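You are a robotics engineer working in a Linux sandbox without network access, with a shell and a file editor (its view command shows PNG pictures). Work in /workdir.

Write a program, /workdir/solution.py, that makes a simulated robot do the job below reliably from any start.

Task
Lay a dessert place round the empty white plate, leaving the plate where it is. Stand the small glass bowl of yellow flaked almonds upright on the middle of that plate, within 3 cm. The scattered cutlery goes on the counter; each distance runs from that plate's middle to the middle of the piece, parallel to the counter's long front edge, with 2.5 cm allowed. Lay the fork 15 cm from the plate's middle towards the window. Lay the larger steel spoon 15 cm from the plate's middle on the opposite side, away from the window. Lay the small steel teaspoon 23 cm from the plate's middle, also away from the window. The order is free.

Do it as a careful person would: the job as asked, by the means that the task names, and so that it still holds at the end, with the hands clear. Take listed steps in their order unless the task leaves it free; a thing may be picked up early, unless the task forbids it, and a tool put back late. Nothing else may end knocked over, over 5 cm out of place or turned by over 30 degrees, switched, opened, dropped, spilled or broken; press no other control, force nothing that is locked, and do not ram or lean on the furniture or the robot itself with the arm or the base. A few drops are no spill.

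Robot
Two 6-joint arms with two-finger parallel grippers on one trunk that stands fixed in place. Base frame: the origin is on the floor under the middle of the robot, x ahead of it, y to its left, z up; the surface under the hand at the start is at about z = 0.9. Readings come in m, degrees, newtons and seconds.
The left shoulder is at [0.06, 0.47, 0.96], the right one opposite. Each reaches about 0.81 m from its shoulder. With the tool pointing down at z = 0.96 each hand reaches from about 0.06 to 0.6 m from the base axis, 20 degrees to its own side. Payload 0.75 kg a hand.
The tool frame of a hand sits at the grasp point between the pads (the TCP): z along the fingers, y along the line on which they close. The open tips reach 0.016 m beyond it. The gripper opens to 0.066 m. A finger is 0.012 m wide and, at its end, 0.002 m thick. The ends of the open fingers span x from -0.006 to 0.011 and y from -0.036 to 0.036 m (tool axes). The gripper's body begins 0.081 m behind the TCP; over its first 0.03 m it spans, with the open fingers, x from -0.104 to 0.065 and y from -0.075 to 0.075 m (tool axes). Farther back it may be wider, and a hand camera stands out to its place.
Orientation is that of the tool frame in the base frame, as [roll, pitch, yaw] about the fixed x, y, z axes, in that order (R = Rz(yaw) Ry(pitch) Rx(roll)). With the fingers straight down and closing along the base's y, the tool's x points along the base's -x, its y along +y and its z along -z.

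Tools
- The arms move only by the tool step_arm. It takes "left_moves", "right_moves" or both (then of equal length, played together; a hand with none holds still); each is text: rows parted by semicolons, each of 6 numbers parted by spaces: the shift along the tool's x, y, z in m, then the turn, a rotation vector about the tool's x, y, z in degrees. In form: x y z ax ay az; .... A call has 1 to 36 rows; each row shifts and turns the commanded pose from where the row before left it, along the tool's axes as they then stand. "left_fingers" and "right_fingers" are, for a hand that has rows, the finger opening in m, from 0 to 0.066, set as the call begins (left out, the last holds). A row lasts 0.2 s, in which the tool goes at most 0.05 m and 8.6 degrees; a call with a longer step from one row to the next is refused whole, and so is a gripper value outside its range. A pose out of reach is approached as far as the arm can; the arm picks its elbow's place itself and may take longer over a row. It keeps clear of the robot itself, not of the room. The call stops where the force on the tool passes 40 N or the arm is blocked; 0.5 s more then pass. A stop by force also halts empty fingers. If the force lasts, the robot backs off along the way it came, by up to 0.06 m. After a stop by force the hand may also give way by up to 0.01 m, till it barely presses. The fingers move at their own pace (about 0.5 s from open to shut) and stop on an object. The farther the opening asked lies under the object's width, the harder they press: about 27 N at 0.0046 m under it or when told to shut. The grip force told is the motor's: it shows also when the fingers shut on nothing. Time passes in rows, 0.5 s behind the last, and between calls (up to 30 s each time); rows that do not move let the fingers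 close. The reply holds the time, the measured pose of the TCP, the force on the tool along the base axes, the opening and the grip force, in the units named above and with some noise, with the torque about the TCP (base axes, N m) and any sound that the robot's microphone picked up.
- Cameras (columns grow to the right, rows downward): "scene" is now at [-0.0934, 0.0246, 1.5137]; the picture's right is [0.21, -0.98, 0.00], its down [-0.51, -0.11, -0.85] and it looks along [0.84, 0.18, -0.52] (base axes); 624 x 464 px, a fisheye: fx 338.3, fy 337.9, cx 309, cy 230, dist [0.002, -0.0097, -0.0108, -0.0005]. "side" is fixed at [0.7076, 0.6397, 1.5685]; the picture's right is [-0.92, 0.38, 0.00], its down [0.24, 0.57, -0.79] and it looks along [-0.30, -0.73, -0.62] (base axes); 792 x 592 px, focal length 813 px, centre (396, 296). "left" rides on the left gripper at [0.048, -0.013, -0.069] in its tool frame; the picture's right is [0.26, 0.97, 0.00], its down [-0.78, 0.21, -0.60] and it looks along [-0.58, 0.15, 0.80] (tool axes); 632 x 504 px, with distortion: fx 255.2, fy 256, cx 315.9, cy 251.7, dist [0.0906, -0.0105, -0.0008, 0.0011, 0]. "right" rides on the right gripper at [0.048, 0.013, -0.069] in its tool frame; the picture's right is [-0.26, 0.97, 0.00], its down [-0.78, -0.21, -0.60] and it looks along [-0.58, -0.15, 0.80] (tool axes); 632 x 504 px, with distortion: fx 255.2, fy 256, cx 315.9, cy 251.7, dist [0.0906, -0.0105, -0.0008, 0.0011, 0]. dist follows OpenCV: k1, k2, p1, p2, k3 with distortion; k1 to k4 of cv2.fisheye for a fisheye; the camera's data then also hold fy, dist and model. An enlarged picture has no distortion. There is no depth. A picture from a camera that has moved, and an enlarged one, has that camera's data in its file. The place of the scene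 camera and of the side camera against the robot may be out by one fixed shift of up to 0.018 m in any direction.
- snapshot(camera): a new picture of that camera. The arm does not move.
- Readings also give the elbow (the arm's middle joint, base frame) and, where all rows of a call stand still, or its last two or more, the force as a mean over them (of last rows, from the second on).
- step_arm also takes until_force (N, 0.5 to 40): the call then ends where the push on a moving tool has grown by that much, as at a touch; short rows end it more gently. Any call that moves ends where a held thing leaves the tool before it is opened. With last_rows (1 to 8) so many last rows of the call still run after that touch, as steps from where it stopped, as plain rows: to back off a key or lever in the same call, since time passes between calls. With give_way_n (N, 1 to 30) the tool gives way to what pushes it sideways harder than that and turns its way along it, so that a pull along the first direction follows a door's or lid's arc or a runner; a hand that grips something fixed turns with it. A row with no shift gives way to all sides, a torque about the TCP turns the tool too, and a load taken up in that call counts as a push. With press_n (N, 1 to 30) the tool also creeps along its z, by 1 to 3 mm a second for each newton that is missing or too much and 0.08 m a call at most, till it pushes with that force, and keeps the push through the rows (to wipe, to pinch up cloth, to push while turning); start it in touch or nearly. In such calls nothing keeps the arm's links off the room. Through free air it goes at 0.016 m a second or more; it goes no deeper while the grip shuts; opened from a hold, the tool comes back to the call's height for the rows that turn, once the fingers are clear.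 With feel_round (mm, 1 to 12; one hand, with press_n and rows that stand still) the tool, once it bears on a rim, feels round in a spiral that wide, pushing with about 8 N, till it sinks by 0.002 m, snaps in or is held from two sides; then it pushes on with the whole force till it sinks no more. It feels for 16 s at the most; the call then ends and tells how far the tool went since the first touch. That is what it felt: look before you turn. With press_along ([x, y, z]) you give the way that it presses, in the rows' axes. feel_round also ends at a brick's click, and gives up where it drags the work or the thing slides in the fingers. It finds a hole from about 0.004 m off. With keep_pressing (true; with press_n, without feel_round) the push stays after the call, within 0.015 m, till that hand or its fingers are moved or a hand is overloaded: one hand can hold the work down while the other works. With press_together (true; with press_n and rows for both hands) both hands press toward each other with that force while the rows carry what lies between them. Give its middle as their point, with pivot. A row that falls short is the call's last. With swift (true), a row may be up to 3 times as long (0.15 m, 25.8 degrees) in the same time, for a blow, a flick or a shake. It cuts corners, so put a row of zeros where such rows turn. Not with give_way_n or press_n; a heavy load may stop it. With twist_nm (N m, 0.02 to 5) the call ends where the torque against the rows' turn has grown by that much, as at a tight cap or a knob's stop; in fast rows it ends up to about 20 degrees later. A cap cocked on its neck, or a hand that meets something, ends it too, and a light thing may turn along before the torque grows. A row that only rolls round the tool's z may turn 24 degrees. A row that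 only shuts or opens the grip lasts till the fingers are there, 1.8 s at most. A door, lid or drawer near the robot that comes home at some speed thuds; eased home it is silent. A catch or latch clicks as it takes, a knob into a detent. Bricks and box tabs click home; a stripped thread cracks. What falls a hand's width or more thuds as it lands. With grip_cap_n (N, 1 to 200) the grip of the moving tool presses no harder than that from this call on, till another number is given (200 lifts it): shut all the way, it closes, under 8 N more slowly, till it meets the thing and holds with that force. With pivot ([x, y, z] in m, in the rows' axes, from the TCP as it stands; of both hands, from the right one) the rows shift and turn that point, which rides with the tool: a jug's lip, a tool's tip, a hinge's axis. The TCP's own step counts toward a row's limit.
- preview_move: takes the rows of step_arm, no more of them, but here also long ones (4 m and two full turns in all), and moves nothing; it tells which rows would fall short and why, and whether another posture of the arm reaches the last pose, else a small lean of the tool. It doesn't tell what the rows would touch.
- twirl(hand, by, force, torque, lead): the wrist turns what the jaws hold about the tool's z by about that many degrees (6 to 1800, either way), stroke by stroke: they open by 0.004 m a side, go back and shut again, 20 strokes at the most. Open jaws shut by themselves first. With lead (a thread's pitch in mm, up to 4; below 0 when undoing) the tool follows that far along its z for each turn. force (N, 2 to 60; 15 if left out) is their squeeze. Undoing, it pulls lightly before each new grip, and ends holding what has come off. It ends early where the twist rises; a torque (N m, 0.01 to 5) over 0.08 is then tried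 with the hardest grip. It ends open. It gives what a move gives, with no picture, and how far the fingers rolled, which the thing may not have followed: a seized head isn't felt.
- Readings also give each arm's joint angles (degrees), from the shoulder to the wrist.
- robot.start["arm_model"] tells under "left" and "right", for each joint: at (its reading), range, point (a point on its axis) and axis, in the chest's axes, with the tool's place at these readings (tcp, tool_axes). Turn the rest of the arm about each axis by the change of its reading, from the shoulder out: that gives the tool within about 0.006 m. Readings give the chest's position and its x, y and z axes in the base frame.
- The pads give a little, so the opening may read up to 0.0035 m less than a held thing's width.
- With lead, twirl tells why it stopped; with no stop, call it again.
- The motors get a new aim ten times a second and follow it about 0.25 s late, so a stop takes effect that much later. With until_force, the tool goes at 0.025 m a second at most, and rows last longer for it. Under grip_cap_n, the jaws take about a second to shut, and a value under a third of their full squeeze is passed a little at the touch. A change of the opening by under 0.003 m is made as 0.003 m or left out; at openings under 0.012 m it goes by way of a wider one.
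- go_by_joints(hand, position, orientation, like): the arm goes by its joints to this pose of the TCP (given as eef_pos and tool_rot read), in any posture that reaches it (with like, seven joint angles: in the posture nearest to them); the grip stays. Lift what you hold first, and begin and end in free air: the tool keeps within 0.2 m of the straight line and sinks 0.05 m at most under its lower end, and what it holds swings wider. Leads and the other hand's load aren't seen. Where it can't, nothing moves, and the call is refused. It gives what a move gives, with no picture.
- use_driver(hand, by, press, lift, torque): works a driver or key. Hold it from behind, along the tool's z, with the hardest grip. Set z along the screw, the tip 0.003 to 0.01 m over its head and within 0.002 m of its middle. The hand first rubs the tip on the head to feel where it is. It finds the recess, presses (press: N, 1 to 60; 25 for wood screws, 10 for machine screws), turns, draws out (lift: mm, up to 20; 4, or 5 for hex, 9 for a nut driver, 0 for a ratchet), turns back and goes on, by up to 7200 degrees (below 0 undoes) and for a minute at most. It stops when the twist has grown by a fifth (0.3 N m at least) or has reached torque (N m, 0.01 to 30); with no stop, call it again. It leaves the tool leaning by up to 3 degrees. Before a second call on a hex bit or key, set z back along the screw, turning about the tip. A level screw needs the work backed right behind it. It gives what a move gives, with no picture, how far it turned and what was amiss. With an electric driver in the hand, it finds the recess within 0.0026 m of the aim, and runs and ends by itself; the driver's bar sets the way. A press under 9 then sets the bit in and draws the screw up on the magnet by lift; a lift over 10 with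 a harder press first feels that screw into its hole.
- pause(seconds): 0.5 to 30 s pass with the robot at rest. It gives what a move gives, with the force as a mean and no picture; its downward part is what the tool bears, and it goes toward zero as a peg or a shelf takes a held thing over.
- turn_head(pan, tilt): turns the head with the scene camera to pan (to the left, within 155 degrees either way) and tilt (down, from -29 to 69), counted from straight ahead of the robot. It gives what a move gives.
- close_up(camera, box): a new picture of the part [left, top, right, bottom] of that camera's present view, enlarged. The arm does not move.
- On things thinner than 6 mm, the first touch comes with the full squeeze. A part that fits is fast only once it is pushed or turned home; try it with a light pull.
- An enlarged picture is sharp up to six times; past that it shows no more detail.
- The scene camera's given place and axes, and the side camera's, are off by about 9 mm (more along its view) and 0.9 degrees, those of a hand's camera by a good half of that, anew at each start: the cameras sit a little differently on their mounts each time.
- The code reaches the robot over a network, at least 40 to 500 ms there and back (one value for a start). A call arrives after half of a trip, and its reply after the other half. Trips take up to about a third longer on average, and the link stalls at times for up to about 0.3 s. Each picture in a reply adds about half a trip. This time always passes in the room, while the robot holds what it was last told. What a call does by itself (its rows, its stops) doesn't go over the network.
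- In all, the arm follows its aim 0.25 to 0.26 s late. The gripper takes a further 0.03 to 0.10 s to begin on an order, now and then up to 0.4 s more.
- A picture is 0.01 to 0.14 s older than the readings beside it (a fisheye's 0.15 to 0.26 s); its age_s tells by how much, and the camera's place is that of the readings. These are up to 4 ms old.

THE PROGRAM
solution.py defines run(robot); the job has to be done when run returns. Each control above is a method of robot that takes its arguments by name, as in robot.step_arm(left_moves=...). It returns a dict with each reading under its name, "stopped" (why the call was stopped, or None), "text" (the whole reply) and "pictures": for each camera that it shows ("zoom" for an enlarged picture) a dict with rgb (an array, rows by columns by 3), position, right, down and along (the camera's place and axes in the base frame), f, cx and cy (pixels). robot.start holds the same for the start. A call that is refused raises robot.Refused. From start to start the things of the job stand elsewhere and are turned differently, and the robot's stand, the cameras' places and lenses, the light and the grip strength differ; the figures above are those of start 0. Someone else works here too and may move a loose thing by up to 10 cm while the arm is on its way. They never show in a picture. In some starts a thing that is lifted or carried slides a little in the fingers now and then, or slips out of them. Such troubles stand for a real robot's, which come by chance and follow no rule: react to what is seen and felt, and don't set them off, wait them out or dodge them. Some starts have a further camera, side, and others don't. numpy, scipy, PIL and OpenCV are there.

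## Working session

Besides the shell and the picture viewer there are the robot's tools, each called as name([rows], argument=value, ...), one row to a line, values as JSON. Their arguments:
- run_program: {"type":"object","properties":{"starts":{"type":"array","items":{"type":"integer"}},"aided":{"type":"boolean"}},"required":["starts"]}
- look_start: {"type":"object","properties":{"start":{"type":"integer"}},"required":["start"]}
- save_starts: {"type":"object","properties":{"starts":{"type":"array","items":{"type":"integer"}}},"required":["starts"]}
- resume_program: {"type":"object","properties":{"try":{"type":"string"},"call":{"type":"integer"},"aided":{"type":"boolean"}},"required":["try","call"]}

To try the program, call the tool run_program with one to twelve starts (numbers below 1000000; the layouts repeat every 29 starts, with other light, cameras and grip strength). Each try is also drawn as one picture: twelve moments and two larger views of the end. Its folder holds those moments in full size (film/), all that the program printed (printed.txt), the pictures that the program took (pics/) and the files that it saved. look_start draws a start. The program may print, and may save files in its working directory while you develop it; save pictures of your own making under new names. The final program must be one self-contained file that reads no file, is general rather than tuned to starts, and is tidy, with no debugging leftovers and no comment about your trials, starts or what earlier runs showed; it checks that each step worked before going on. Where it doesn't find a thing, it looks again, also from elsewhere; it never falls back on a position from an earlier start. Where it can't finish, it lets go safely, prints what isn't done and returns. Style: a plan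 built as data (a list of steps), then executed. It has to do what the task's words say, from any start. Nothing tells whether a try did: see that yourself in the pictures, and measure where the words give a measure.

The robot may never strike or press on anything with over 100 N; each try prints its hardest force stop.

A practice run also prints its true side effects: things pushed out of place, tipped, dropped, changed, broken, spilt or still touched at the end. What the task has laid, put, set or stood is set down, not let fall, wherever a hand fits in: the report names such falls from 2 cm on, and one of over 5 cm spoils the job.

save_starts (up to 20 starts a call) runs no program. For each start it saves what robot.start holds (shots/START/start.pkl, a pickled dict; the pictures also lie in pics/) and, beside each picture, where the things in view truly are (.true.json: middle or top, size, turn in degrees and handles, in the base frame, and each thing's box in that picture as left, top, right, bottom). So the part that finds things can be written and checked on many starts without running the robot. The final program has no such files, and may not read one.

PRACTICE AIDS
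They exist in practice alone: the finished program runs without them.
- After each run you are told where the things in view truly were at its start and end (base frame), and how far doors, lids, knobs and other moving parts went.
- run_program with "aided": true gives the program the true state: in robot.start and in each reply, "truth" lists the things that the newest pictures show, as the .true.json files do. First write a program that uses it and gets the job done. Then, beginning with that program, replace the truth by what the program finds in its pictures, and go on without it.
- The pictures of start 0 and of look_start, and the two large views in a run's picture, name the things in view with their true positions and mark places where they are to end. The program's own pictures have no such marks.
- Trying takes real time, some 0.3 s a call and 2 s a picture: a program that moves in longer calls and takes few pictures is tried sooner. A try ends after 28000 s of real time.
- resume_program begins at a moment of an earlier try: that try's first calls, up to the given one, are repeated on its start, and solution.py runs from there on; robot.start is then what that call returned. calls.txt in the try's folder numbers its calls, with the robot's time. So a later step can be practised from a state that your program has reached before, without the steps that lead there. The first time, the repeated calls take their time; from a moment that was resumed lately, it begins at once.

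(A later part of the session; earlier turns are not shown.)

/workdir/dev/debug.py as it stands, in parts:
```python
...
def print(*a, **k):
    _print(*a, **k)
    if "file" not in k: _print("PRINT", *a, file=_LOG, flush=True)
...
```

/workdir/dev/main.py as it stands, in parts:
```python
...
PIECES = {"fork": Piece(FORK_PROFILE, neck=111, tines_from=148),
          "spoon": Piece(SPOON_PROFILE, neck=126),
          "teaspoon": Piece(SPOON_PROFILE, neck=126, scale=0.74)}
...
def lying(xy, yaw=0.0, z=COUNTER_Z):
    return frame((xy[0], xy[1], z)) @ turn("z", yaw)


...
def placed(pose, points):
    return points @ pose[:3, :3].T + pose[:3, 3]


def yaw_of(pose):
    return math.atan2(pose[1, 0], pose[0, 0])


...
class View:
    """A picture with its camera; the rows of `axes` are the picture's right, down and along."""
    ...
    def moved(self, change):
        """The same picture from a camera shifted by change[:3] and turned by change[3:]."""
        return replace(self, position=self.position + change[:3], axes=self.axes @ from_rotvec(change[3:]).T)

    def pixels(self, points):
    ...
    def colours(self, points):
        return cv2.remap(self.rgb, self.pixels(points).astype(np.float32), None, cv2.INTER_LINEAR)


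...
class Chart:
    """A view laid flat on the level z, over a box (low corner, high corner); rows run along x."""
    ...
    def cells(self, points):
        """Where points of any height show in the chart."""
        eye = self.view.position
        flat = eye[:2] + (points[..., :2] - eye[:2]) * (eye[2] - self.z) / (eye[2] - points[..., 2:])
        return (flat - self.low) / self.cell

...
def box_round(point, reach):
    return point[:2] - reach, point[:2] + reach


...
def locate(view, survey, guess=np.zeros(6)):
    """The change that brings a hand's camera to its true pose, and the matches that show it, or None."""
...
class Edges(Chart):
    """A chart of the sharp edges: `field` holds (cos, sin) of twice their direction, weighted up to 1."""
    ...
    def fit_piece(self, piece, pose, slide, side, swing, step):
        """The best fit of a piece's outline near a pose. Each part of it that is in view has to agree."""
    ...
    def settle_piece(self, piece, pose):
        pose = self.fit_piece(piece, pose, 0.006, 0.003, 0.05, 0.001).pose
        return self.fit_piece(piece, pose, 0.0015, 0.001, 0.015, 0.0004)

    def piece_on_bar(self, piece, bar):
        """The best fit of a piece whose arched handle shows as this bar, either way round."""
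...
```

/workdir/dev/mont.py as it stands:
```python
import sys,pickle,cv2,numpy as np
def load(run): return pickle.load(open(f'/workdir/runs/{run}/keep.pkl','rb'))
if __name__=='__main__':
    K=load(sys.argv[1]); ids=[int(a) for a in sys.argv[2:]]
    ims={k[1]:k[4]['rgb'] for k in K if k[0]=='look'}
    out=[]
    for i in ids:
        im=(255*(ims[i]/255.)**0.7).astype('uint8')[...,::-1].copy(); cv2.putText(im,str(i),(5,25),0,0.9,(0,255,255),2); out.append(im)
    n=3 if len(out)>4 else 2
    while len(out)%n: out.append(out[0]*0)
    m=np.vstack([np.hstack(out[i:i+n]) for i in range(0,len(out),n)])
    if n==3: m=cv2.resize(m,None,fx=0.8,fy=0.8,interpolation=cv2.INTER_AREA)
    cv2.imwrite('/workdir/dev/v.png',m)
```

View /workdir/dev/v.png

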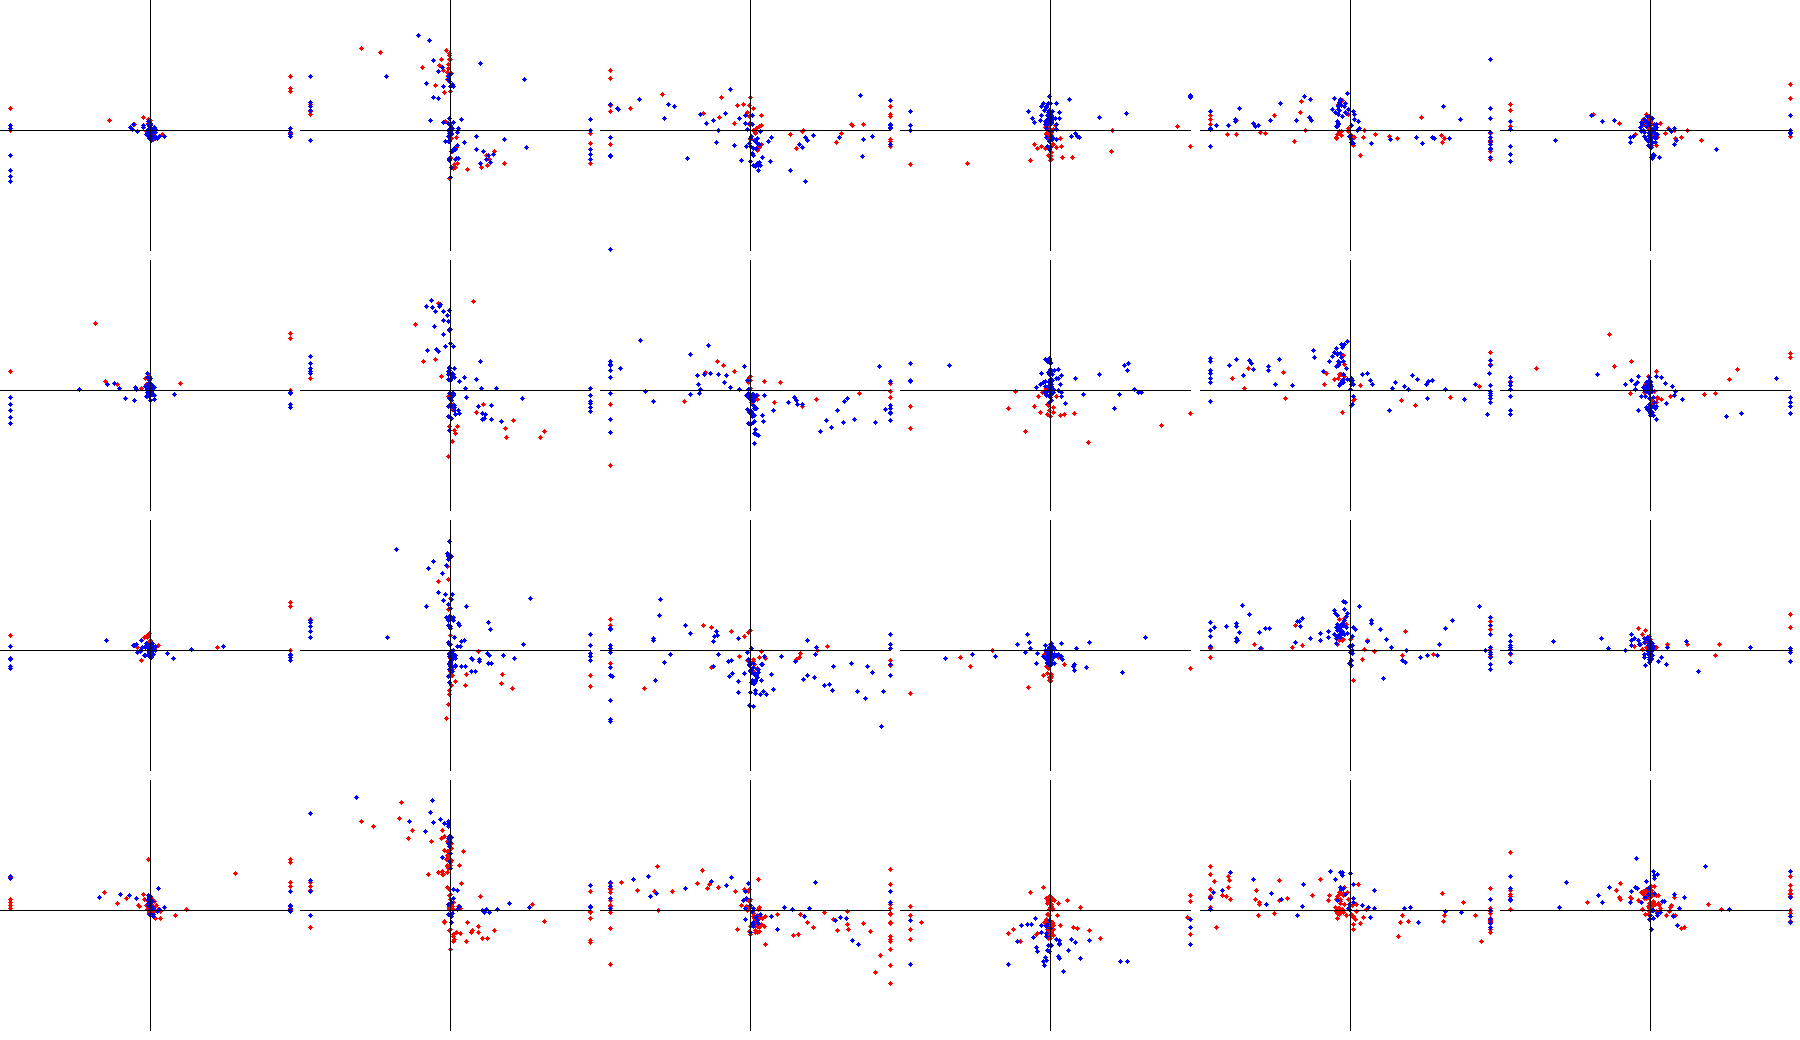

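```bash
cd /workdir/runs; cat > ../dev/short.sh <<'EOF'
#!/bin/bash
sed -e 's/<transfer<lay_place<run//; s/<transfer<lay_place//; s/<transfer//; s/follow<//; s/rotlag \[[^]]*\] //; s/aim \[[^]]*\] //; s/F\[[^]]*\]//; s/  */ /g; s/\[ /[/g' | cut -c1-200
EOF
chmod +x ../dev/short.sh; S=../dev/short.sh
echo == 5; awk '/PRINT fork/{n++} n==1' 008_start5/log.txt | grep -v "park\|sink" | $S | sed -n '8,26p'; echo == 3;  grep -B9 "planning anew: the right hand met" 008_start3/log.txt | grep -v park | $S | head -3; awk '/PRINT bowl/{n++} n==1' 008_start3/log.txt | grep -v "park" | $S | sed -n '14,28p'; echo; awk '/PRINT spoon/{n++} n==1' 008_start3/log.txt | grep -v "park" | $S | sed -n '1,22p'; for s in 0 3 4 5 20 26; do echo $s $(grep "grip<take\|carry" 008_start$s/log.txt | grep -o " w[0-9.]*"); done
```

```text
== 5
 LOOK #12 look<take ok shift [-3.2 -1.2 1.9] turn [2. -2.3 -4.5] true [342.1 169.6 975.5] 0.5s
 NEAR fork (array([0.2, -0.7, 0. ]), 0.0)
t90 l n3 go<take lag [1. -0.9 8.4] true [342.6 169.8 951.4] rot [-0.2 0.1 -75. ] w34.0 g0 
 LOOK #13 take ok shift [-3.4 -1.7 1.8] turn [1.9 -2.2 -4.8] true [342.4 169.3 951.3] 0.4s
t92 l n3 go<take lag [1.8 -0.9 8.1] true [342.8 169.5 928.8] rot [-0.2 0.1 -75. ] w34.0 g0 
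t100 l n3 grip<take lag [1.8 -0.3 5.3] true [342.8 170.1 918.3] rot [-0. 0.2 -75. ] w6.9 g33 
 LOOK #14 take ok shift [-3.7 -2. 1.4] turn [1.9 -2.2 -5.1] true [342.5 169.8 917.9] 0.3s
t102 l n3 nudge<rise<take lag [-1.9 2.5 -11.4] true [338.8 172.6 926.2] rot [0.4 2.6 -75.2] w6.9 g33 
t104 l n2 nudge<rise<take lag [-2.1 2. -13.8] true [338.6 172.1 940.5] rot [0.4 3. -75.1] w6.9 g34 
t105 l n1 nudge<rise<carry lag [-1.8 1.5 -14. ] true [338.9 171.6 951.9] rot [0.4 3. -75.1] w6.9 g33 
t109 l n17 carry lag [-3.3 -1.1 0.2] true [489.1 257.7 962.1] rot [-0.6 -4.5 -1.1] w6.9 g33 
 LOOK #15 put ok shift [-1.6 -7.6 1.6] turn [2.9 -1.7 -4.3] true [491.2 252.1 962.3] 0.4s
t111 l n3 go<put lag [-1.7 -1.9 2.9] true [492.1 259.6 942.6] rot [0.2 -0.4 -0.2] w6.9 g33 
 LOOK #16 put ok shift [-1.6 -7.3 1.4] turn [2.7 -1.7 -4.4] true [492.1 259.9 942.4] 0.3s
t113 l n2 go<put lag [0. -2.2 6.1] true [492.3 260.1 933. ] rot [-0. -0.6 -0.2] w6.9 g33 
t122 l n3 grip<put lag [-0.5 -1.9 3.8] true [491.8 260.4 918.5] rot [-0. -0.3 -0.3] w33.7 g0 
t124 l n4 nudge<rise<put lag [-2.5 -1.3 -15.3] true [489.8 261. 944.4] rot [1. 1.8 -0.5] w33.7 g0 
t125 l n2 nudge<rise<put lag [-1.5 -1.5 -19.4] true [490.8 260.8 959.4] rot [1.2 2.2 -0.5] w33.7 g0 
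t126 l n1 nudge<rise<put lag [-1.7 -1.3 -19.6] true [490.6 261. 963.3] rot [1.3 2.4 -0.5] w33.7 g0 
== 3
t46 r n1 nudge<sink_to_touch<put lag [-0.1 -0.5 -11.8] true [361.7 -18. 964.3] rot [3.1 -43.4 72.6] w2.9 g29 
t47 r n1 nudge<sink_to_touch<put lag [0. -1. -10.6] true [361.8 -18.5 962.5] rot [3.2 -43.5 72.6] w2.9 g29 
t48 r n1 nudge<sink_to_touch<put lag [-1.4 -3.9 -23.2] true [360.4 -21.4 960.7] rot [2.6 -42.4 72.6] w2.9 g29 
t34 r n3 grip<take lag [0.6 -3.1 -7.1] true [637.9 -92.5 946.4] rot [2.7 -42.4 72.9] w2.9 g28 
 LOOK #7 take ok shift [-4.8 4.6 1.4] turn [-5. -4.4 5.7] true [637. -92.3 946.9] 0.2s
t36 r n3 nudge<rise<take lag [0.5 -2.3 -10.2] true [636.9 -91.5 968.8] rot [2.3 -42.3 72.5] w2.9 g29 
t40 r n18 carry lag [1.3 -0.8 -26.9] true [362.5 -15.4 959.9] rot [1.5 -40.8 73.9] w2.9 g28 
 LOOK #8 put ok shift [-5.8 5.5 3.2] turn [-4.4 -4.9 6.8] true [361.5 -14.5 961.7] 0.2s
t42 r n2 go<put lag [-0.1 0.6 -26.5] true [360.2 -15.4 969. ] rot [3. -42. 73.8] w2.9 g29 
 LOOK #9 put ok shift [-6. 5.2 3.4] turn [-4.4 -5. 6.7] true [360. -15.7 969.2] 0.3s
t43 r n2 go<put lag [-0.6 -0.9 -19.4] true [361.2 -18.4 965.7] rot [2.7 -42.6 72.6] w2.9 g29 
t44 r n1 nudge<sink_to_touch<put lag [-0.5 -0.4 -16.7] true [361.3 -17.9 965.4] rot [2.9 -43. 72.8] w2.9 g29 
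t45 r n1 nudge<sink_to_touch<put lag [-0.5 -0.7 -15. ] true [361.3 -18.2 964.1] rot [3. -43.1 72.7] w2.9 g29 
t46 r n1 nudge<sink_to_touch<put lag [-0.1 -0.5 -11.8] true [361.7 -18. 964.3] rot [3.1 -43.4 72.6] w2.9 g29 
t47 r n1 nudge<sink_to_touch<put lag [0. -1. -10.6] true [361.8 -18.5 962.5] rot [3.2 -43.5 72.6] w2.9 g29 
t48 r n1 nudge<sink_to_touch<put lag [-1.4 -3.9 -23.2] true [360.4 -21.4 960.7] rot [2.6 -42.4 72.6] w2.9 g29 
t49 r n3 grip<let_go<lay_place<run lag [-1.4 -3.4 -22.6] true [360.4 -20.9 961.3] rot [2.5 -42.3 73.2] w39.9 g0 
t51 r n5 nudge<rise<let_go<lay_place lag [0.5 -1. -29.4] true [362.3 -18.5 1004.5] rot [2.3 -42.1 73.1] w39.9 g0 

PRINT spoon: left hand, to x 0.551, y 0.123
t193 l n24 go<take lag [1.1 1.3 0.9] true [302.9 13.9 1043.6] rot [3.5 -8.3 69.1] w65.9 g0 
 LOOK #27 take ok shift [-2.3 3.8 -2.9] turn [0.7 1.3 1.3] true [300.6 17.7 1040.7] 0.5s
t195 l n3 go<take lag [-0.2 -1.9 -7.3] true [306. 12.2 997.6] rot [7.1 -8.6 69.7] w65.9 g0 
 LOOK #28 look<take ok shift [-2.5 4. -2.6] turn [0.6 1.4 1.4] true [305.8 12.4 997.9] 0.5s
 NEAR spoon (array([0.2, -0.9, 0. ]), 0.0)
t197 l n2 go<take lag [-0.6 -3.6 -17.3] true [308.1 15.6 965.9] rot [7.4 -8.8 69.9] w65.9 g0 
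 LOOK #29 look<take ok shift [-2.6 4. -2.5] turn [0.6 1.4 1.6] true [308. 15.6 966. ] 0.4s
 NEAR spoon (array([0., 0., 0.]), -0.3)
t199 l n2 go<take lag [-0.6 -1.8 -15.6] true [310.3 24.5 953.2] rot [5.9 -8.9 70.1] w34.0 g0 
 LOOK #30 take ok shift [-2.7 3.7 -2.4] turn [0.5 1.5 1.7] true [310.2 24.2 953.3] 0.4s
t201 l n3 go<take lag [0.5 0.1 -12.4] true [311.5 24.6 932.6] rot [5.4 -8.6 70.1] w34.0 g0 
t202 l n1 nudge<sink_to_touch<take lag [0.3 -0.2 -11.1] true [311.3 24.3 930.9] rot [5.3 -8.6 70.1] w34.0 g0 
t202 l n1 nudge<sink_to_touch<take lag [0.4 -0.8 -9.4] true [311.4 23.7 929.6] rot [5. -8.5 70. ] w34.0 g0 
t203 l n1 nudge<sink_to_touch<take lag [0.8 -0.2 -8.6] true [311.8 24.3 927.4] rot [5.1 -8.6 70. ] w34.0 g0 
t204 l n1 nudge<sink_to_touch<take lag [1.1 -0.3 -7.5] true [312.1 24.2 925.5] rot [4.9 -8.5 70. ] w34.0 g0 
t205 l n1 nudge<sink_to_touch<take lag [0.3 1.2 -14. ] true [311.3 25.7 925.9] rot [5.5 -8.6 70. ] w34.0 g0 
t207 l n3 grip<take lag [0.5 1.5 -12.7] true [311.5 26. 927.2] rot [5.4 -8.7 70. ] w0.0 g23 
 LOOK #31 take ok shift [-2.8 3.7 -2.2] turn [0.5 1.5 2. ] true [311.4 26. 927.4] 0.3s
t209 l n3 grip<let_go<lay_place<run lag [0.2 1.8 -11.9] true [311.1 26.3 928.2] rot [5.6 -8.5 70.3] w39.9 g0 
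t210 l n5 nudge<rise<let_go<lay_place lag [0.8 0.4 -12.2] true [311.7 24.9 977.9] rot [5.3 -8.5 70.4] w39.9 g0 
SURVEY {'plate': [551.0, 273.0, 900.0, 0], 'bowl': [546.0, 261.0, 909.0, 0], 'fork': [548.0, 421.0, 900.0, 0], 'teaspoon': [494.0, -237.0, 900.0, -31], 'spoon': [311.0, 40.0, 900.0, 69]}
0 w3.4 w3.4 w2.4 w2.4 w7.1 w7.1 w7.5 w7.5 w6.1 w5.8
3 w2.9 w2.9 w3.6 w3.4 w6.9 w6.9 w0.0 w6.3 w6.3 w5.7 w5.9
4 w3.4 w3.4 w3.6 w3.4 w3.2 w3.2 w7.1 w7.1 w7.6 w7.6 w9.2 w1.7 w6.3 w6.3
5 w3.0 w3.0 w6.9 w6.9 w6.9 w7.9 w7.9 w5.9 w5.9 w6.9 w6.9
20 w3.2 w3.2 w7.3 w7.3 w5.4 w5.4 w5.4 w5.1
26 w2.4 w2.4 w2.7 w2.7 w6.1 w6.1 w7.8 w7.8 w5.4 w5.4
```

```bash
cd /workdir/runs; S=../dev/short.sh; grep "SURVEY\|PRINT\|NEAR fork" 008_start5/log.txt | sed "s/'plate[^]]*\], //; s/'bowl[^]]*\], //; s/900.0, //g" | cut -c1-150; cd ../dev; cat > sv.py <<'EOF'
import sys,cv2,numpy as np,main as M
from mont import load
def surveys(K):
    out=[]
    for k in K:
        if k[0]=='survey':
            v=dict(k[1]); v['rgb']=cv2.imdecode(v['rgb'],1); out.append((M.View(**v),k[2],k[3]))
    return out
if __name__=='__main__':
    S=surveys(load(sys.argv[1])); ims=[]
    box=((0.2,-0.55),(0.82,0.55))
    for i in map(int,sys.argv[2:]):
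        v,P,f=S[i]; c=M.Chart(v,box,0.0012); im=(255*(c.rgb/255.)**0.7).astype('uint8')[...,::-1].copy()
        for n,p in P.items():
            a=c.cells(p[:3,3]); cv2.circle(im,(int(a[1]),int(a[0])),3,(0,0,255),-1)
        ims.append(im[::-1,::-1])
    cv2.imwrite('v.png',np.vstack(ims))
EOF
python3 sv.py 008_start5 2 4
```

```text
SURVEY {'fork': [345.0, 156.0, -76], 'teaspoon': [424.0, -299.0, -31], 'spoon': [461.0, -118.0, 70]}
PRINT bowl: right hand, to x 0.503, y 0.110
SURVEY {'fork': [345.0, 156.0, -76], 'teaspoon': [424.0, -299.0, -31], 'spoon': [461.0, -118.0, 70]}
PRINT fork: left hand, to x 0.504, y 0.260
   NEAR fork (array([0.7, 0.9, 0. ]), 0.4)
   NEAR fork (array([ 0.2, -0.7,  0. ]), 0.0)
SURVEY {'teaspoon': [424.0, -299.0, -31], 'spoon': [461.0, -118.0, 70]}
PRINT planning anew: the fork is not where it was expected
PRINT spoon: right hand, to x 0.501, y -0.040
SURVEY {'teaspoon': [424.0, -299.0, -31], 'spoon': [501.0, -39.0, -1]}
PRINT teaspoon: right hand, to x 0.500, y -0.120
SURVEY {'spoon': [500.0, -39.0, -1], 'teaspoon': [495.0, -118.0, -1], 'fork': [486.0, 261.0, -2]}
PRINT fork: left hand, to x 0.503, y 0.260
   NEAR fork (array([20.3,  2.2,  0. ]), 1.4)
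   NEAR fork None
SURVEY {'fork': [564.0, 255.0, -1], 'spoon': [501.0, -39.0, -1], 'teaspoon': [495.0, -118.0, -1]}
PRINT planning anew: the fork is not where it was
PRINT fork: left hand, to x 0.503, y 0.260
   NEAR fork (array([1.6, 0.5, 0. ]), 0.0)
   NEAR fork (array([0., 0., 0.]), 0.0)
SURVEY {'fork': [499.0, 264.0, 0], 'teaspoon': [495.0, -118.0, -1], 'spoon': [501.0, -39.0, -1]}
PRINT left to do: []
```

View /workdir/dev/v.png

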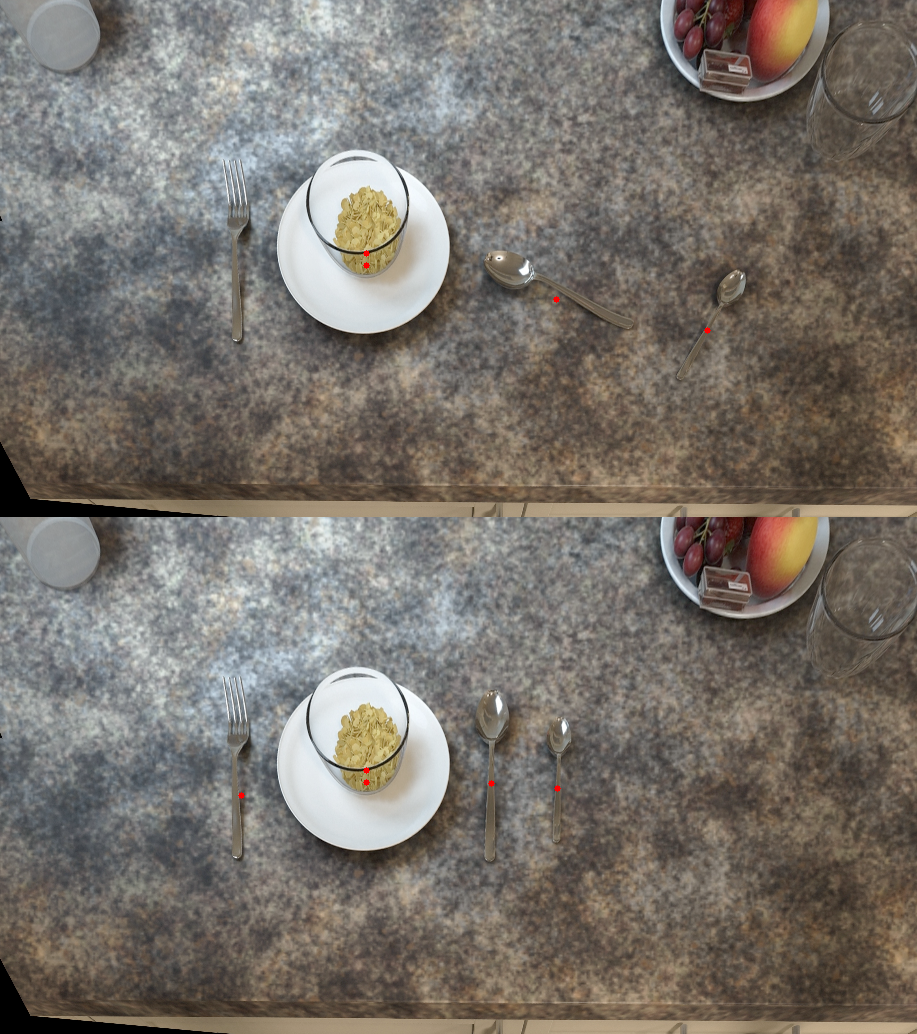

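```bash
cd /workdir/dev; cat > t15.py <<'EOF'
from sv import *
np.set_printoptions(precision=3,suppress=True)
def overlay(v,name,pose,scale=0.0002,ref=None):
    # chart aligned with piece
    p=M.PIECES[name]
    xs=np.arange(-0.125,0.14,scale); ys=np.arange(-0.03,0.03,scale)
    G=np.dstack([*np.meshgrid(xs,ys),np.zeros((len(ys),len(xs)))+0.008])
    im=v.colours(M.placed(pose,G)); im=(255*(im/255.)**0.7).astype('uint8')[...,::-1].copy()
    P=M.placed(pose,p.starts); e=v.position; Q=e+(P-e)*((e[2]-0.908)/(e[2]-P[:,2:])); L=M.placed(np.linalg.inv(pose),Q)
    for x,y,_ in L: cv2.circle(im,(int((x+0.125)/scale),int((y+0.03)/scale)),1,(0,0,255),-1)
    return im
if __name__=='__main__':
    K=load('008_start5'); S=surveys(K); ims=[]
    for i,pose in ((0,S[0][1]['fork']),(2,M.lying((0.502,0.261),0)),(4,M.lying((0.502,0.261),0))):
        v=S[i][0]; E=M.Edges(v,M.box_round(pose[:3,3],0.15))
        f=E.settle_piece(M.PIECES['fork'],E.fit_piece(M.PIECES['fork'],pose,0.02,0.01,0.1,0.001).pose); print(f.score,f.pose[:2,3])
        ims.append(overlay(v,'fork',f.pose))
    k=[k for k in K if k[0]=='look' and k[1]==11][0]; v=M.View(**k[4]); pose=S[0][1]['fork']
    E=M.Edges(v,M.box_round(pose[:3,3],0.15)); f=E.settle_piece(M.PIECES['fork'],pose); print(f.score); ims.append(overlay(v,'fork',f.pose))
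    cv2.imwrite('v.png',np.vstack(ims))
EOF
python3 t15.py
```

```text
0.6620181 [0.345 0.156]
0.61399823 [0.506 0.263]
0.61423576 [0.506 0.263]
0.60900706
```

View /workdir/dev/v.png

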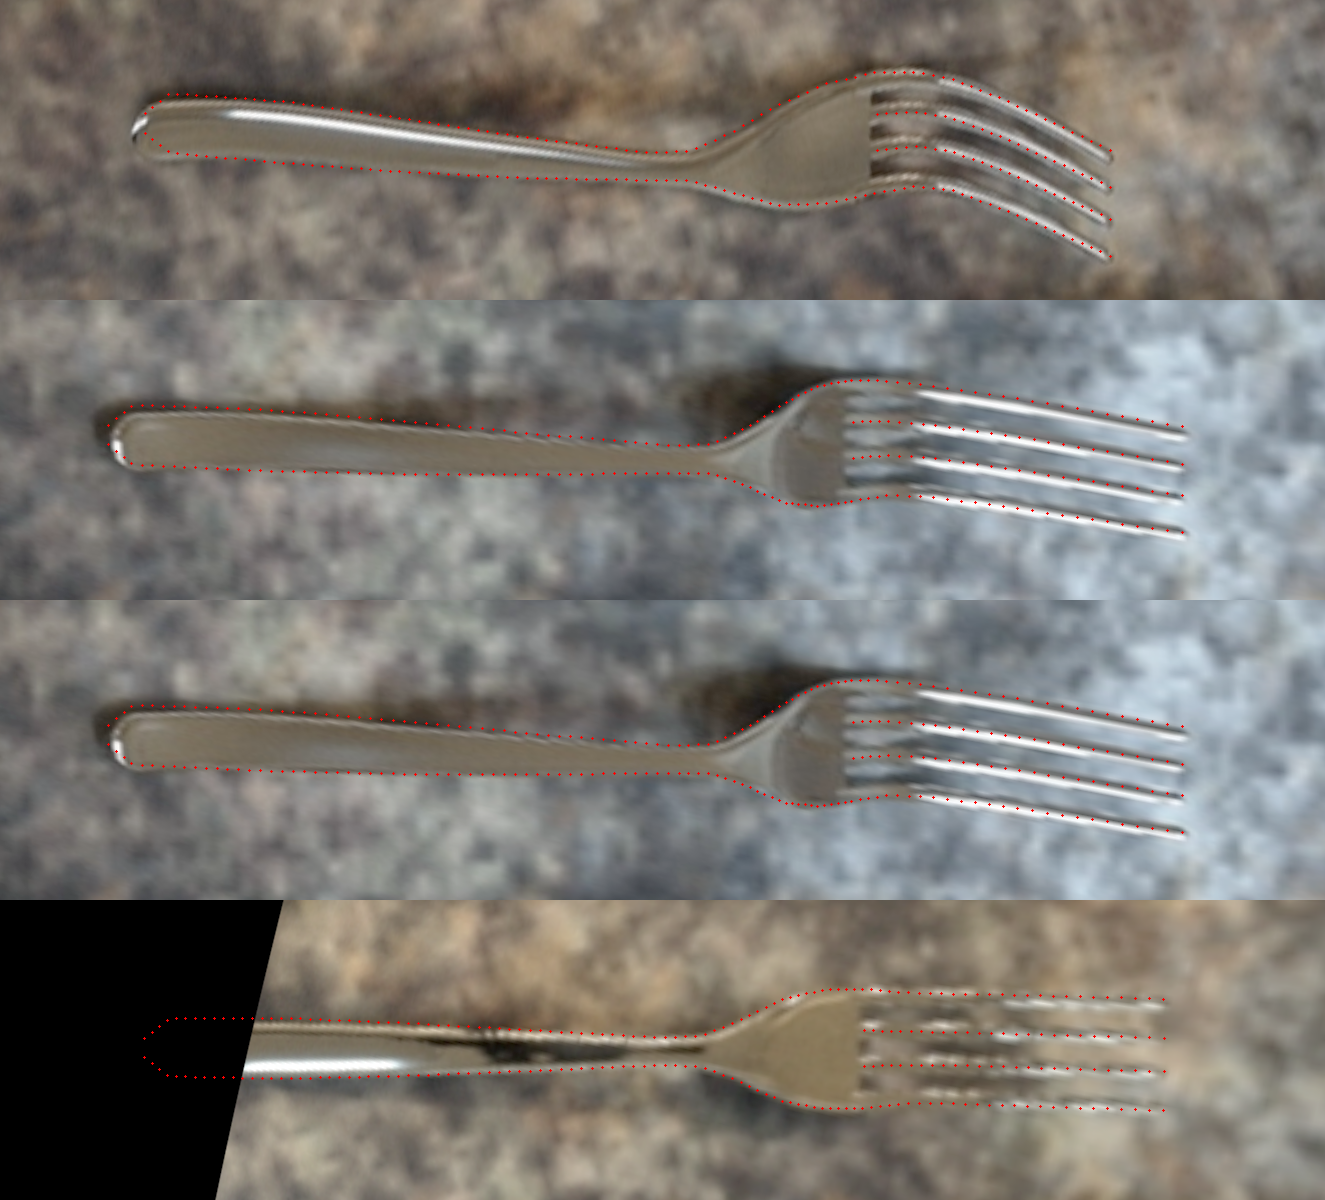

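```bash
cd /workdir/dev; cat > t16.py <<'EOF'
from sv import *
import glob
np.set_printoptions(precision=1,suppress=True,linewidth=200)
def looks(K):
    S=iter(surveys(K)); cur=None
    for k in K:
        if k[0]=='survey': cur=next(S)
        if k[0]=='look': yield k,M.View(**k[4]),cur
if __name__=='__main__':
  ims=[]
  for run in sorted(glob.glob('/workdir/runs/008_*')):
    K=load(run.split('/')[-1])
    for k,v,cur in looks(K):
        fix=M.locate(v,cur[0])
        if fix is None: print(run[-7:],k[1],k[3][:12],'FAIL'); continue
        c,px,pts=fix
        J=np.array([(v.moved(c+d).pixels(pts)-v.moved(c).pixels(pts)).ravel()/1e-5 for d in np.eye(6)*1e-5]).T
        C=np.linalg.inv(J.T@J+np.diag(M.HAND_DOUBT**-2))
        lever=k[6][:3,3]-v.position; A=np.hstack([np.eye(3),np.cross(lever,np.eye(3))]); sig=np.sqrt(np.diag(A@C@A.T))*1000
        mis=np.median(np.linalg.norm(v.moved(c).pixels(pts)-px,axis=1))
        if len(px)<60 or sig.max()>1 or np.abs(c[:3]).max()>0.0015 or mis>0.6: print(run[-7:],k[1],k[3][:12],len(px),'sig',sig,'mis %.2f'%mis,c[:3]*1000,np.degrees(c[3:]))
        if run.endswith('26') and k[1] in (8,9):
            im=v.rgb[...,::-1].copy()
            for p in px: cv2.circle(im,tuple(p.astype(int)),3,(0,0,255),-1)
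            ims.append(im)
  cv2.imwrite('v.png',np.hstack(ims))
EOF
python3 t16.py
```

```text
_start0 6 take<transfe 51 sig [0.2 0.2 0.3] mis 0.22 [ 0.   0.1 -0.7] [ 0.1 -0.1  0.1]
_start0 7 take<transfe 16 sig [0.5 0.5 0.4] mis 0.70 [-4.5 -1.2 -2.2] [ 1.1 -2.1 -1. ]
_start0 8 put<transfer 15 sig [1.  1.1 0.5] mis 0.36 [0.4 0.1 0.4] [-0.1  0.2  0.1]
_start0 9 put<transfer 16 sig [0.5 1.  0.4] mis 0.41 [ 1.  -0.1  0.2] [-0.1  0.3  0.3]
_start0 14 take<transfe 52 sig [0.2 0.1 0.3] mis 1.46 [1.6 0.8 1.2] [-0.1  0.7 -0.2]
_start0 15 put<transfer 29 sig [0.6 0.4 0.7] mis 0.92 [ 1.6  0.5 -0.4] [-0.1  0.1 -0.3]
_start0 16 put<transfer 28 sig [1.  0.8 1. ] mis 0.75 [-0.5  1.5 -2.1] [-0.3 -0.4 -0.1]
_start0 21 take<transfe 26 sig [0.1 0.1 0.2] mis 0.38 [0.1 0.  0. ] [-0.  0. -0.]
_start0 22 put<transfer 33 sig [0.2 0.2 0.4] mis 0.31 [0.1 0.  0.1] [-0.  0.  0.]
_start0 23 put<transfer 26 sig [0.1 0.2 0.3] mis 0.40 [0. 0. 0.] [-0.  0.  0.]
_start0 27 take<transfe 53 sig [0.1 0.2 0.2] mis 0.38 [-0.2  0.1 -0. ] [-0. -0. -0.]
_start0 28 take<transfe 30 sig [0.1 0.2 0.1] mis 0.45 [ 0.  -0.2  0.1] [0.  0.  0.1]
_start0 29 put<transfer 46 sig [0.3 0.2 0.3] mis 0.26 [ 0.1 -0.1  0.4] [0.  0.1 0.1]
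_start0 30 put<transfer 32 sig [0.4 0.2 0.2] mis 0.28 [ 0. -0.  0.] [0. 0. 0.]
_start0 35 take<transfe 42 sig [0.1 0.1 0.1] mis 0.78 [-0. -0.  0.] [ 0. -0.  0.]
_start0 36 put<transfer 48 sig [0.2 0.2 0.1] mis 0.30 [ 0.2 -0.1  0.3] [0.1 0.1 0. ]
_start0 37 put<transfer 33 sig [0.4 0.2 0.2] mis 0.31 [ 0.1 -0.   0.2] [0.  0.1 0. ]
start20 6 take<transfe 52 sig [0.2 0.2 0.3] mis 0.34 [0.  0.  0.1] [ 0.  0. -0.]
start20 7 take<transfe 37 sig [0.2 0.2 0.2] mis 0.67 [-0.2  0.3 -0.2] [-0.1 -0.1  0. ]
start20 8 put<transfer 50 sig [0.3 0.5 0.4] mis 1.34 [0.  0.1 0.1] [-0.  0. -0.]
start20 9 put<transfer 43 sig [0.3 0.4 0.4] mis 1.15 [-0.5  2.2 -0.4] [-0.5 -0.3 -0.2]
start20 14 take<transfe 15 sig [0.2 0.2 0.3] mis 1.46 [ 2.5 -4.7 -8.2] [-1.1 -2.3  2. ]
start20 15 put<transfer 27 sig [0.5 0.3 0.4] mis 0.26 [0.  0.  0.1] [-0.  0. -0.]
start20 16 put<transfer 25 sig [0.4 0.2 0.3] mis 0.47 [ 0.8 -0.3  0.1] [0.3 0.4 0. ]
start20 26 put<transfer 48 sig [0.2 0.1 0.2] mis 0.24 [0.1 0.  0. ] [-0.  0. -0.]
start26 7 take<transfe 24 sig [0.1 0.3 0.3] mis 0.61 [-0.1 -0.7 -0.4] [ 0.4 -0.1  0. ]
start26 8 put<transfer 23 sig [1.4 2.1 2.5] mis 0.64 [  7.8 -12.3  12.1] [1.  2.9 2.2]
start26 9 put<transfer 32 sig [1.  1.1 1.6] mis 0.37 [-0.2 -0.7  0.8] [0.1 0.1 0. ]
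start26 13 take<transfe 26 sig [0.5 0.8 1.6] mis 0.66 [ 2.3 -0.5  1.9] [0.2 0.7 0.1]
start26 14 take<transfe 23 sig [1.2 1.3 2.3] mis 0.51 [-6.5  5.1  3.1] [-0.9 -0.1 -1.3]
start26 15 put<transfer 30 sig [0.8 0.7 0.9] mis 0.99 [-0.2  0.2 -0. ] [-0.1 -0.  -0. ]
start26 16 put<transfer 15 sig [0.8 0.7 1. ] mis 0.65 [-0.1  0.2  0. ] [-0.1 -0.  -0. ]
start26 27 take<transfe 54 sig [0.1 0.1 0.1] mis 0.40 [-0. -0. -0.] [ 0. -0. -0.]
start26 28 take<transfe 29 sig [0.1 0.2 0.2] mis 0.45 [-0.   0.1  0. ] [-0.1  0.  -0. ]
start26 29 put<transfer 35 sig [0.4 0.3 0.4] mis 0.25 [-0.2 -0.1  0. ] [ 0.  -0.1  0. ]
start26 30 put<transfer 33 sig [0.2 0.2 0.3] mis 0.26 [-0.5 -0.2 -0. ] [ 0.1 -0.3  0. ]
start26 36 put<transfer 45 sig [0.2 0.2 0.2] mis 0.52 [ 0. -0. -0.] [ 0. -0. -0.]
start26 37 put<transfer 39 sig [0.1 0.2 0.2] mis 0.27 [ 0.   0.1 -0. ] [-0. -0. -0.]
_start3 6 take<transfe 52 sig [0.2 0.3 0.3] mis 0.40 [-0.   0.1  0.1] [-0. -0. -0.]
_start3 7 take<transfe 49 sig [0.3 0.2 0.2] mis 0.33 [-0.  0.  0.] [-0. -0. -0.]
_start3 8 put<transfer 36 sig [0.4 0.3 0.4] mis 0.28 [ 0.  -0.1  0.2] [-0.   0.1  0. ]
_start3 9 put<transfer 43 sig [0.4 0.3 0.3] mis 0.27 [ 0.2  0.  -0.1] [0. 0. 0.]
_start3 15 put<transfer 68 sig [0.3 0.3 0.2] mis 0.72 [-0.   0.1  0. ] [-0.  0. -0.]
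_start3 24 take<transfe 53 sig [0.1 0.1 0.1] mis 0.45 [-0.   0.1 -0. ] [-0. -0. -0.]
_start3 25 put<transfer 38 sig [0.4 0.2 0.4] mis 0.29 [-0.  0.  0.] [-0. -0. -0.]
_start3 26 put<transfer 38 sig [0.3 0.2 0.3] mis 0.32 [0. 0. 0.] [-0.  0. -0.]
_start3 30 take<transfe 56 sig [0.2 0.1 0.2] mis 0.48 [ 0.2 -0.1  0.1] [-0.   0.1  0. ]
_start3 35 take<transfe 53 sig [0.1 0.1 0.1] mis 0.48 [-0.1  0.1  0. ] [-0. -0. -0.]
_start3 44 put<transfer 59 sig [0.2 0.2 0.2] mis 0.28 [-0.   0.1 -0.2] [-0.  -0.1 -0. ]
_start3 45 put<transfer 56 sig [0.2 0.1 0.1] mis 0.39 [-0.  -0.  -0.1] [-0. -0.  0.]
_start4 7 take<transfe 34 sig [0.2 0.3 0.7] mis 0.75 [ 0.2 -0.2  0.7] [ 0.   0.2 -0. ]
_start4 8 put<transfer 46 sig [0.2 0.2 0.3] mis 0.80 [0.  0.  0.1] [-0.  0. -0.]
_start4 9 put<transfer 44 sig [0.2 0.2 0.5] mis 0.89 [-0.1 -0.8  0.7] [0.2 0.1 0.2]
_start4 14 take<transfe 75 sig [0.2 0.2 0.2] mis 1.02 [ 0. -0.  0.] [0. 0. 0.]
_start4 15 put<transfer 44 sig [0.4 0.3 0.5] mis 0.30 [-0.2  0.  -0.1] [-0. -0.  0.]
_start4 16 put<transfer 44 sig [0.4 0.2 0.5] mis 0.40 [ 0.1  0.3 -0.5] [-0.2  0.   0. ]
_start4 21 take<transfe 24 sig [0.2 0.3 0.5] mis 0.19 [0.1 0.1 0.2] [ 0.  0. -0.]
_start4 22 put<transfer 38 sig [0.5 0.5 0.4] mis 0.95 [0.3 0.1 0.1] [ 0.   0.  -0.1]
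_start4 23 put<transfer 39 sig [0.6 0.6 0.5] mis 1.33 [ 1.   0.9 -0.1] [-0.2  0.1 -0.2]
_start4 28 take<transfe 48 sig [0.1 0.1 0.1] mis 0.34 [0. 0. 0.] [-0.  0. -0.]
_start4 35 take<transfe 31 sig [0.1 0.1 0.1] mis 0.26 [ 0.2 -2.  -0.7] [ 1.2 -0.   0.1]
_start4 37 put<transfer 44 sig [0.1 0.1 0.1] mis 0.42 [-0. -0. -0.] [-0. -0.  0.]
_start4 42 take<transfe 57 sig [0.1 0.1 0.1] mis 0.35 [ 0. -0. -0.] [-0. -0. -0.]
_start4 51 put<transfer 57 sig [0.1 0.1 0.1] mis 0.63 [ 0. -0. -0.] [ 0. -0.  0.]
_start5 6 take<transfe 38 sig [0.4 0.5 0.4] mis 0.38 [-0.5  0.4  0.3] [-0.1 -0.  -0.2]
_start5 7 take<transfe 40 sig [0.3 0.2 0.3] mis 0.26 [ 0. -0.  0.] [0. 0. 0.]
_start5 8 put<transfer 27 sig [1.  0.6 1.1] mis 0.32 [-0.1 -0.1  0.1] [-0. -0. -0.]
_start5 9 put<transfer FAIL
_start5 14 take<transfe 53 sig [0.1 0.1 0.1] mis 0.48 [-0. -0.  0.] [ 0. -0.  0.]
_start5 15 put<transfer 50 sig [0.2 0.2 0.3] mis 0.25 [-0. -0. -0.] [ 0. -0.  0.]
_start5 16 put<transfer 42 sig [0.1 0.1 0.2] mis 0.30 [-0.  0. -0.] [ 0. -0. -0.]
_start5 21 take<transfe 41 sig [0.1 0.1 0.1] mis 0.59 [-0.  0. -0.] [ 0. -0. -0.]
_start5 22 put<transfer 57 sig [0.3 0.2 0.2] mis 0.31 [ 0. -0. -0.] [-0.  0.  0.]
_start5 23 put<transfer 17 sig [0.3 0.2 0.3] mis 0.58 [0.4 0.2 0.4] [-0.   0.3 -0.1]
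_start5 28 take<transfe 42 sig [0.1 0.1 0.1] mis 0.50 [-0. -0.  0.] [ 0. -0.  0.]
_start5 29 put<transfer 45 sig [0.2 0.2 0.2] mis 0.35 [ 0. -0.  0.] [0. 0. 0.]
_start5 30 put<transfer 41 sig [0.2 0.1 0.1] mis 0.32 [0. 0. 0.] [-0.  0. -0.]
_start5 38 take<transfe 36 sig [0.1 0.1 0.2] mis 0.62 [-0. -0. -0.] [ 0. -0.  0.]
_start5 39 put<transfer 45 sig [0.1 0.2 0.2] mis 0.34 [-0. -0. -0.] [ 0. -0.  0.]
_start5 40 put<transfer 41 sig [0.1 0.2 0.2] mis 0.26 [-0. -0. -0.] [ 0. -0.  0.]
```

View /workdir/dev/v.png

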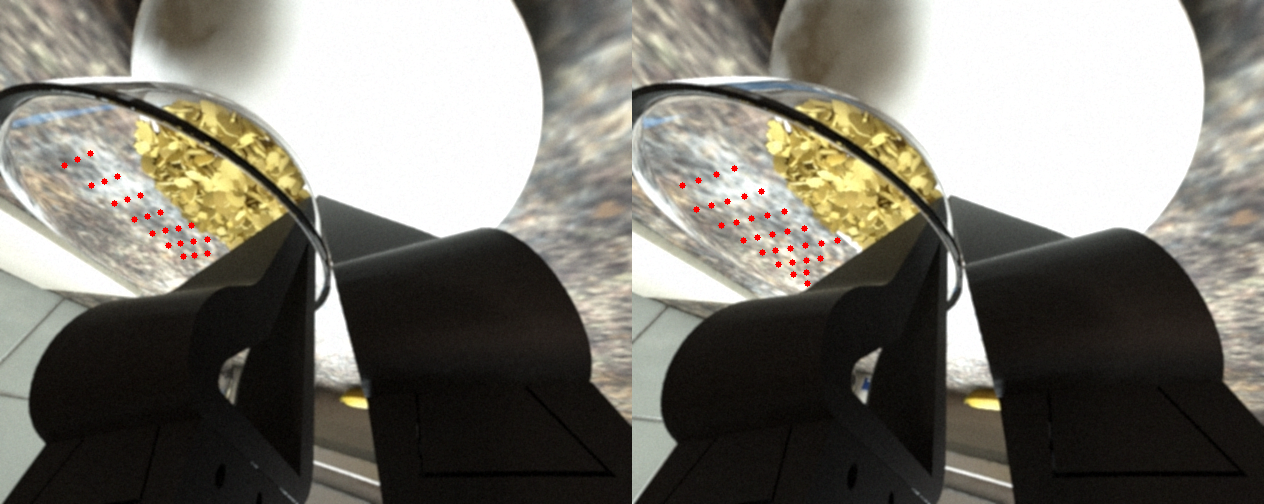

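```bash
cd /workdir/dev
cat > t17.py <<'EOF'
from mont import *
import glob
for run in sorted(glob.glob('/workdir/runs/008_*'))[:6]:
    K=load(run.split('/')[-1]); prev={}; line=[]
    for k in K:
        if k[0]!='cmd': continue
        if 'sink' in k[2] and k[4][2,3]<prev[k[1]][4][2,3]:
            line.append('%.1f/%.0f'%(1000*(prev[k[1]][5][2,3]-k[5][2,3]),k[9][2])); who=k[2].split('<')[2]; w=k[7]
        elif line:
            print(run[-7:],k[1][0],who,'bowl' if abs(k[5][2,3]-0.955)<0.02 else '',' '.join(line)); line=[]
        prev[k[1]]=k
EOF
python3 t17.py
```

```text
_start0 r put bowl 1.3/0 1.8/-0 2.0/0
_start0 l put bowl 2.6/0 2.2/0 1.8/2 1.1/1
_start0 l take  3.5/6 2.7/6 3.3/7 2.5/8 0.0/15
_start0 l put  2.1/1 1.9/-1 0.6/3
_start0 r take  3.1/6 2.9/7 2.5/6 3.5/6 0.8/12 0.0/19
_start0 r put  3.1/7 3.9/5 2.0/5 2.5/5 0.2/9
_start0 r take  3.4/7 3.0/6 3.1/8 2.7/8 0.1/15
_start0 r put  4.7/6 2.3/6 2.5/6 1.6/11 0.1/16
start20 r put bowl 0.7/6 3.0/6 5.5/5 1.3/6 2.5/6 2.8/5 4.3/6 0.6/11
start20 l take  3.7/8 2.9/7 2.5/8 0.9/14 0.1/20
start20 l put  1.3/3 2.3/4 1.8/7
start20 r take  3.4/6 2.4/8 2.9/8 1.5/17 0.0/23
start20 r put  0.0/4 -0.1/5
start20 r take  3.2/8 3.0/6 2.1/7 1.4/12 0.2/18
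start20 r put  2.9/6 3.1/6 3.9/6 1.4/6 0.4/14
start26 r put bowl 0.0/4 3.7/6 1.6/6
start26 r put bowl -0.1/0 1.6/4 3.0/4
start26 l take  3.3/6 1.8/10 0.0/17 0.0/19 0.0/20
start26 l put  1.0/6 2.6/6 3.3/6 1.4/6
start26 r take  2.4/6 3.3/6 3.3/7 2.0/13 0.0/20
start26 r put  1.5/6 3.5/5 1.9/7 3.1/6 3.1/6 1.4/9
start26 r take  3.7/6 2.2/6 3.7/6 2.0/10 0.2/18
start26 r put  3.2/6 2.3/6 3.4/7 3.3/6 0.3/10 0.1/18
_start3 r put bowl 0.3/1 1.3/1 -0.2/3 1.8/3
_start3 l put bowl 7.7/5 1.7/5 2.0/6 3.9/4 3.0/9 0.5/11
_start3 l take  3.3/8 3.9/6 2.7/7 2.8/6 2.7/7 0.3/17
_start3 l put  2.2/4 1.2/4 2.4/4
_start3 l take  1.7/1 1.3/4 2.2/3 1.9/3
_start3 l take  2.0/3 1.0/3 3.9/2 1.9/3
_start3 l put  3.6/4 0.3/5 0.0/7
_start3 r take  3.1/6 3.7/7 1.1/9 0.2/13
_start3 r put  -0.3/1
_start4 r put bowl 2.9/3 2.0/3 1.3/4 1.6/10
_start4 l put bowl 2.7/6 1.8/8 1.4/8
_start4 l put bowl 3.1/4 4.3/5 5.3/4 2.6/6 1.4/6 1.9/8
_start4 l take  3.5/6 2.7/7 3.6/6 2.6/6 3.7/7 2.7/7 1.9/13 0.1/18
_start4 l put  2.0/6 4.1/6 4.3/5 1.9/6 0.4/10
_start4 r take  2.5/5 2.2/6 2.4/6 2.8/6 1.8/11
_start4 r put  1.2/1 1.8/2 2.4/2
_start4 l take  2.9/6 3.7/6 2.2/6 3.2/5 3.4/6 2.6/6 2.5/7 0.0/13
_start4 l put  3.0/5 5.8/6 2.4/6 1.9/6 1.0/12
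_start4 r take  3.2/7 3.4/8 2.9/5 0.9/13 0.0/23
_start4 r put  0.4/-0 0.0/0
_start5 r put bowl 2.8/0 1.6/0 2.1/1 6.2/-0 -0.7/1
_start5 l take  3.5/6 3.4/6 2.5/7 1.1/14 0.1/21
_start5 l put  3.1/6 3.4/4 2.4/5 2.8/5 2.8/10 0.2/17
_start5 r take  2.8/6 2.2/6 4.0/7 2.8/6 3.1/9 0.1/14 0.1/18
_start5 r put  0.5/3 0.0/5
_start5 r take  3.0/7 3.5/6 2.6/7 2.7/6 2.7/6 1.3/14 0.1/21
_start5 r put  0.1/2 2.0/3
_start5 l take  3.4/3 0.8/3 3.7/3 1.8/4 2.1/3
_start5 l put  2.3/2 0.5/4 2.3/3 1.6/4 2.4/3 0.7/3
```

```bash
cd /workdir/dev; cat > t18.py <<'EOF'
from sv import *
np.set_printoptions(precision=3,suppress=True)
S=surveys(load('008_start5'))
for i in (2,3,4):
    v,P,front=S[i]; E=M.Edges(v,M.SURVEY_BOX)
    bars=E.bars((E.points-front[:3,3])@front[:3,0]>0.002)
    for k,b in enumerate(bars):
        if abs(b[1,3]-0.263)<0.04 and abs(b[0,3]-0.5)<0.16:
            f=E.piece_on_bar(M.PIECES['fork'],b); print(i,k,len(bars),b[:2,3],round(np.degrees(M.yaw_of(b))),'->',f.score,f.pose[:2,3])
EOF
python3 t18.py
```

```text
2 7 50 [0.459 0.261] 0 -> 0.36813533 [0.486 0.261]
2 8 50 [0.585 0.257] 12 -> 0.20035064 [0.557 0.246]
2 11 50 [0.603 0.275] 9 -> 0.24943933 [0.525 0.264]
3 6 50 [0.585 0.257] 9 -> 0.1964148 [0.556 0.257]
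3 9 50 [0.459 0.261] 0 -> 0.37125355 [0.486 0.261]
3 14 50 [0.605 0.275] 6 -> 0.25137028 [0.525 0.263]
4 7 50 [0.585 0.257] 9 -> 0.2066277 [0.548 0.256]
4 8 50 [0.459 0.261] 0 -> 0.37477666 [0.487 0.261]
4 13 50 [0.603 0.275] 9 -> 0.2554862 [0.524 0.263]
```

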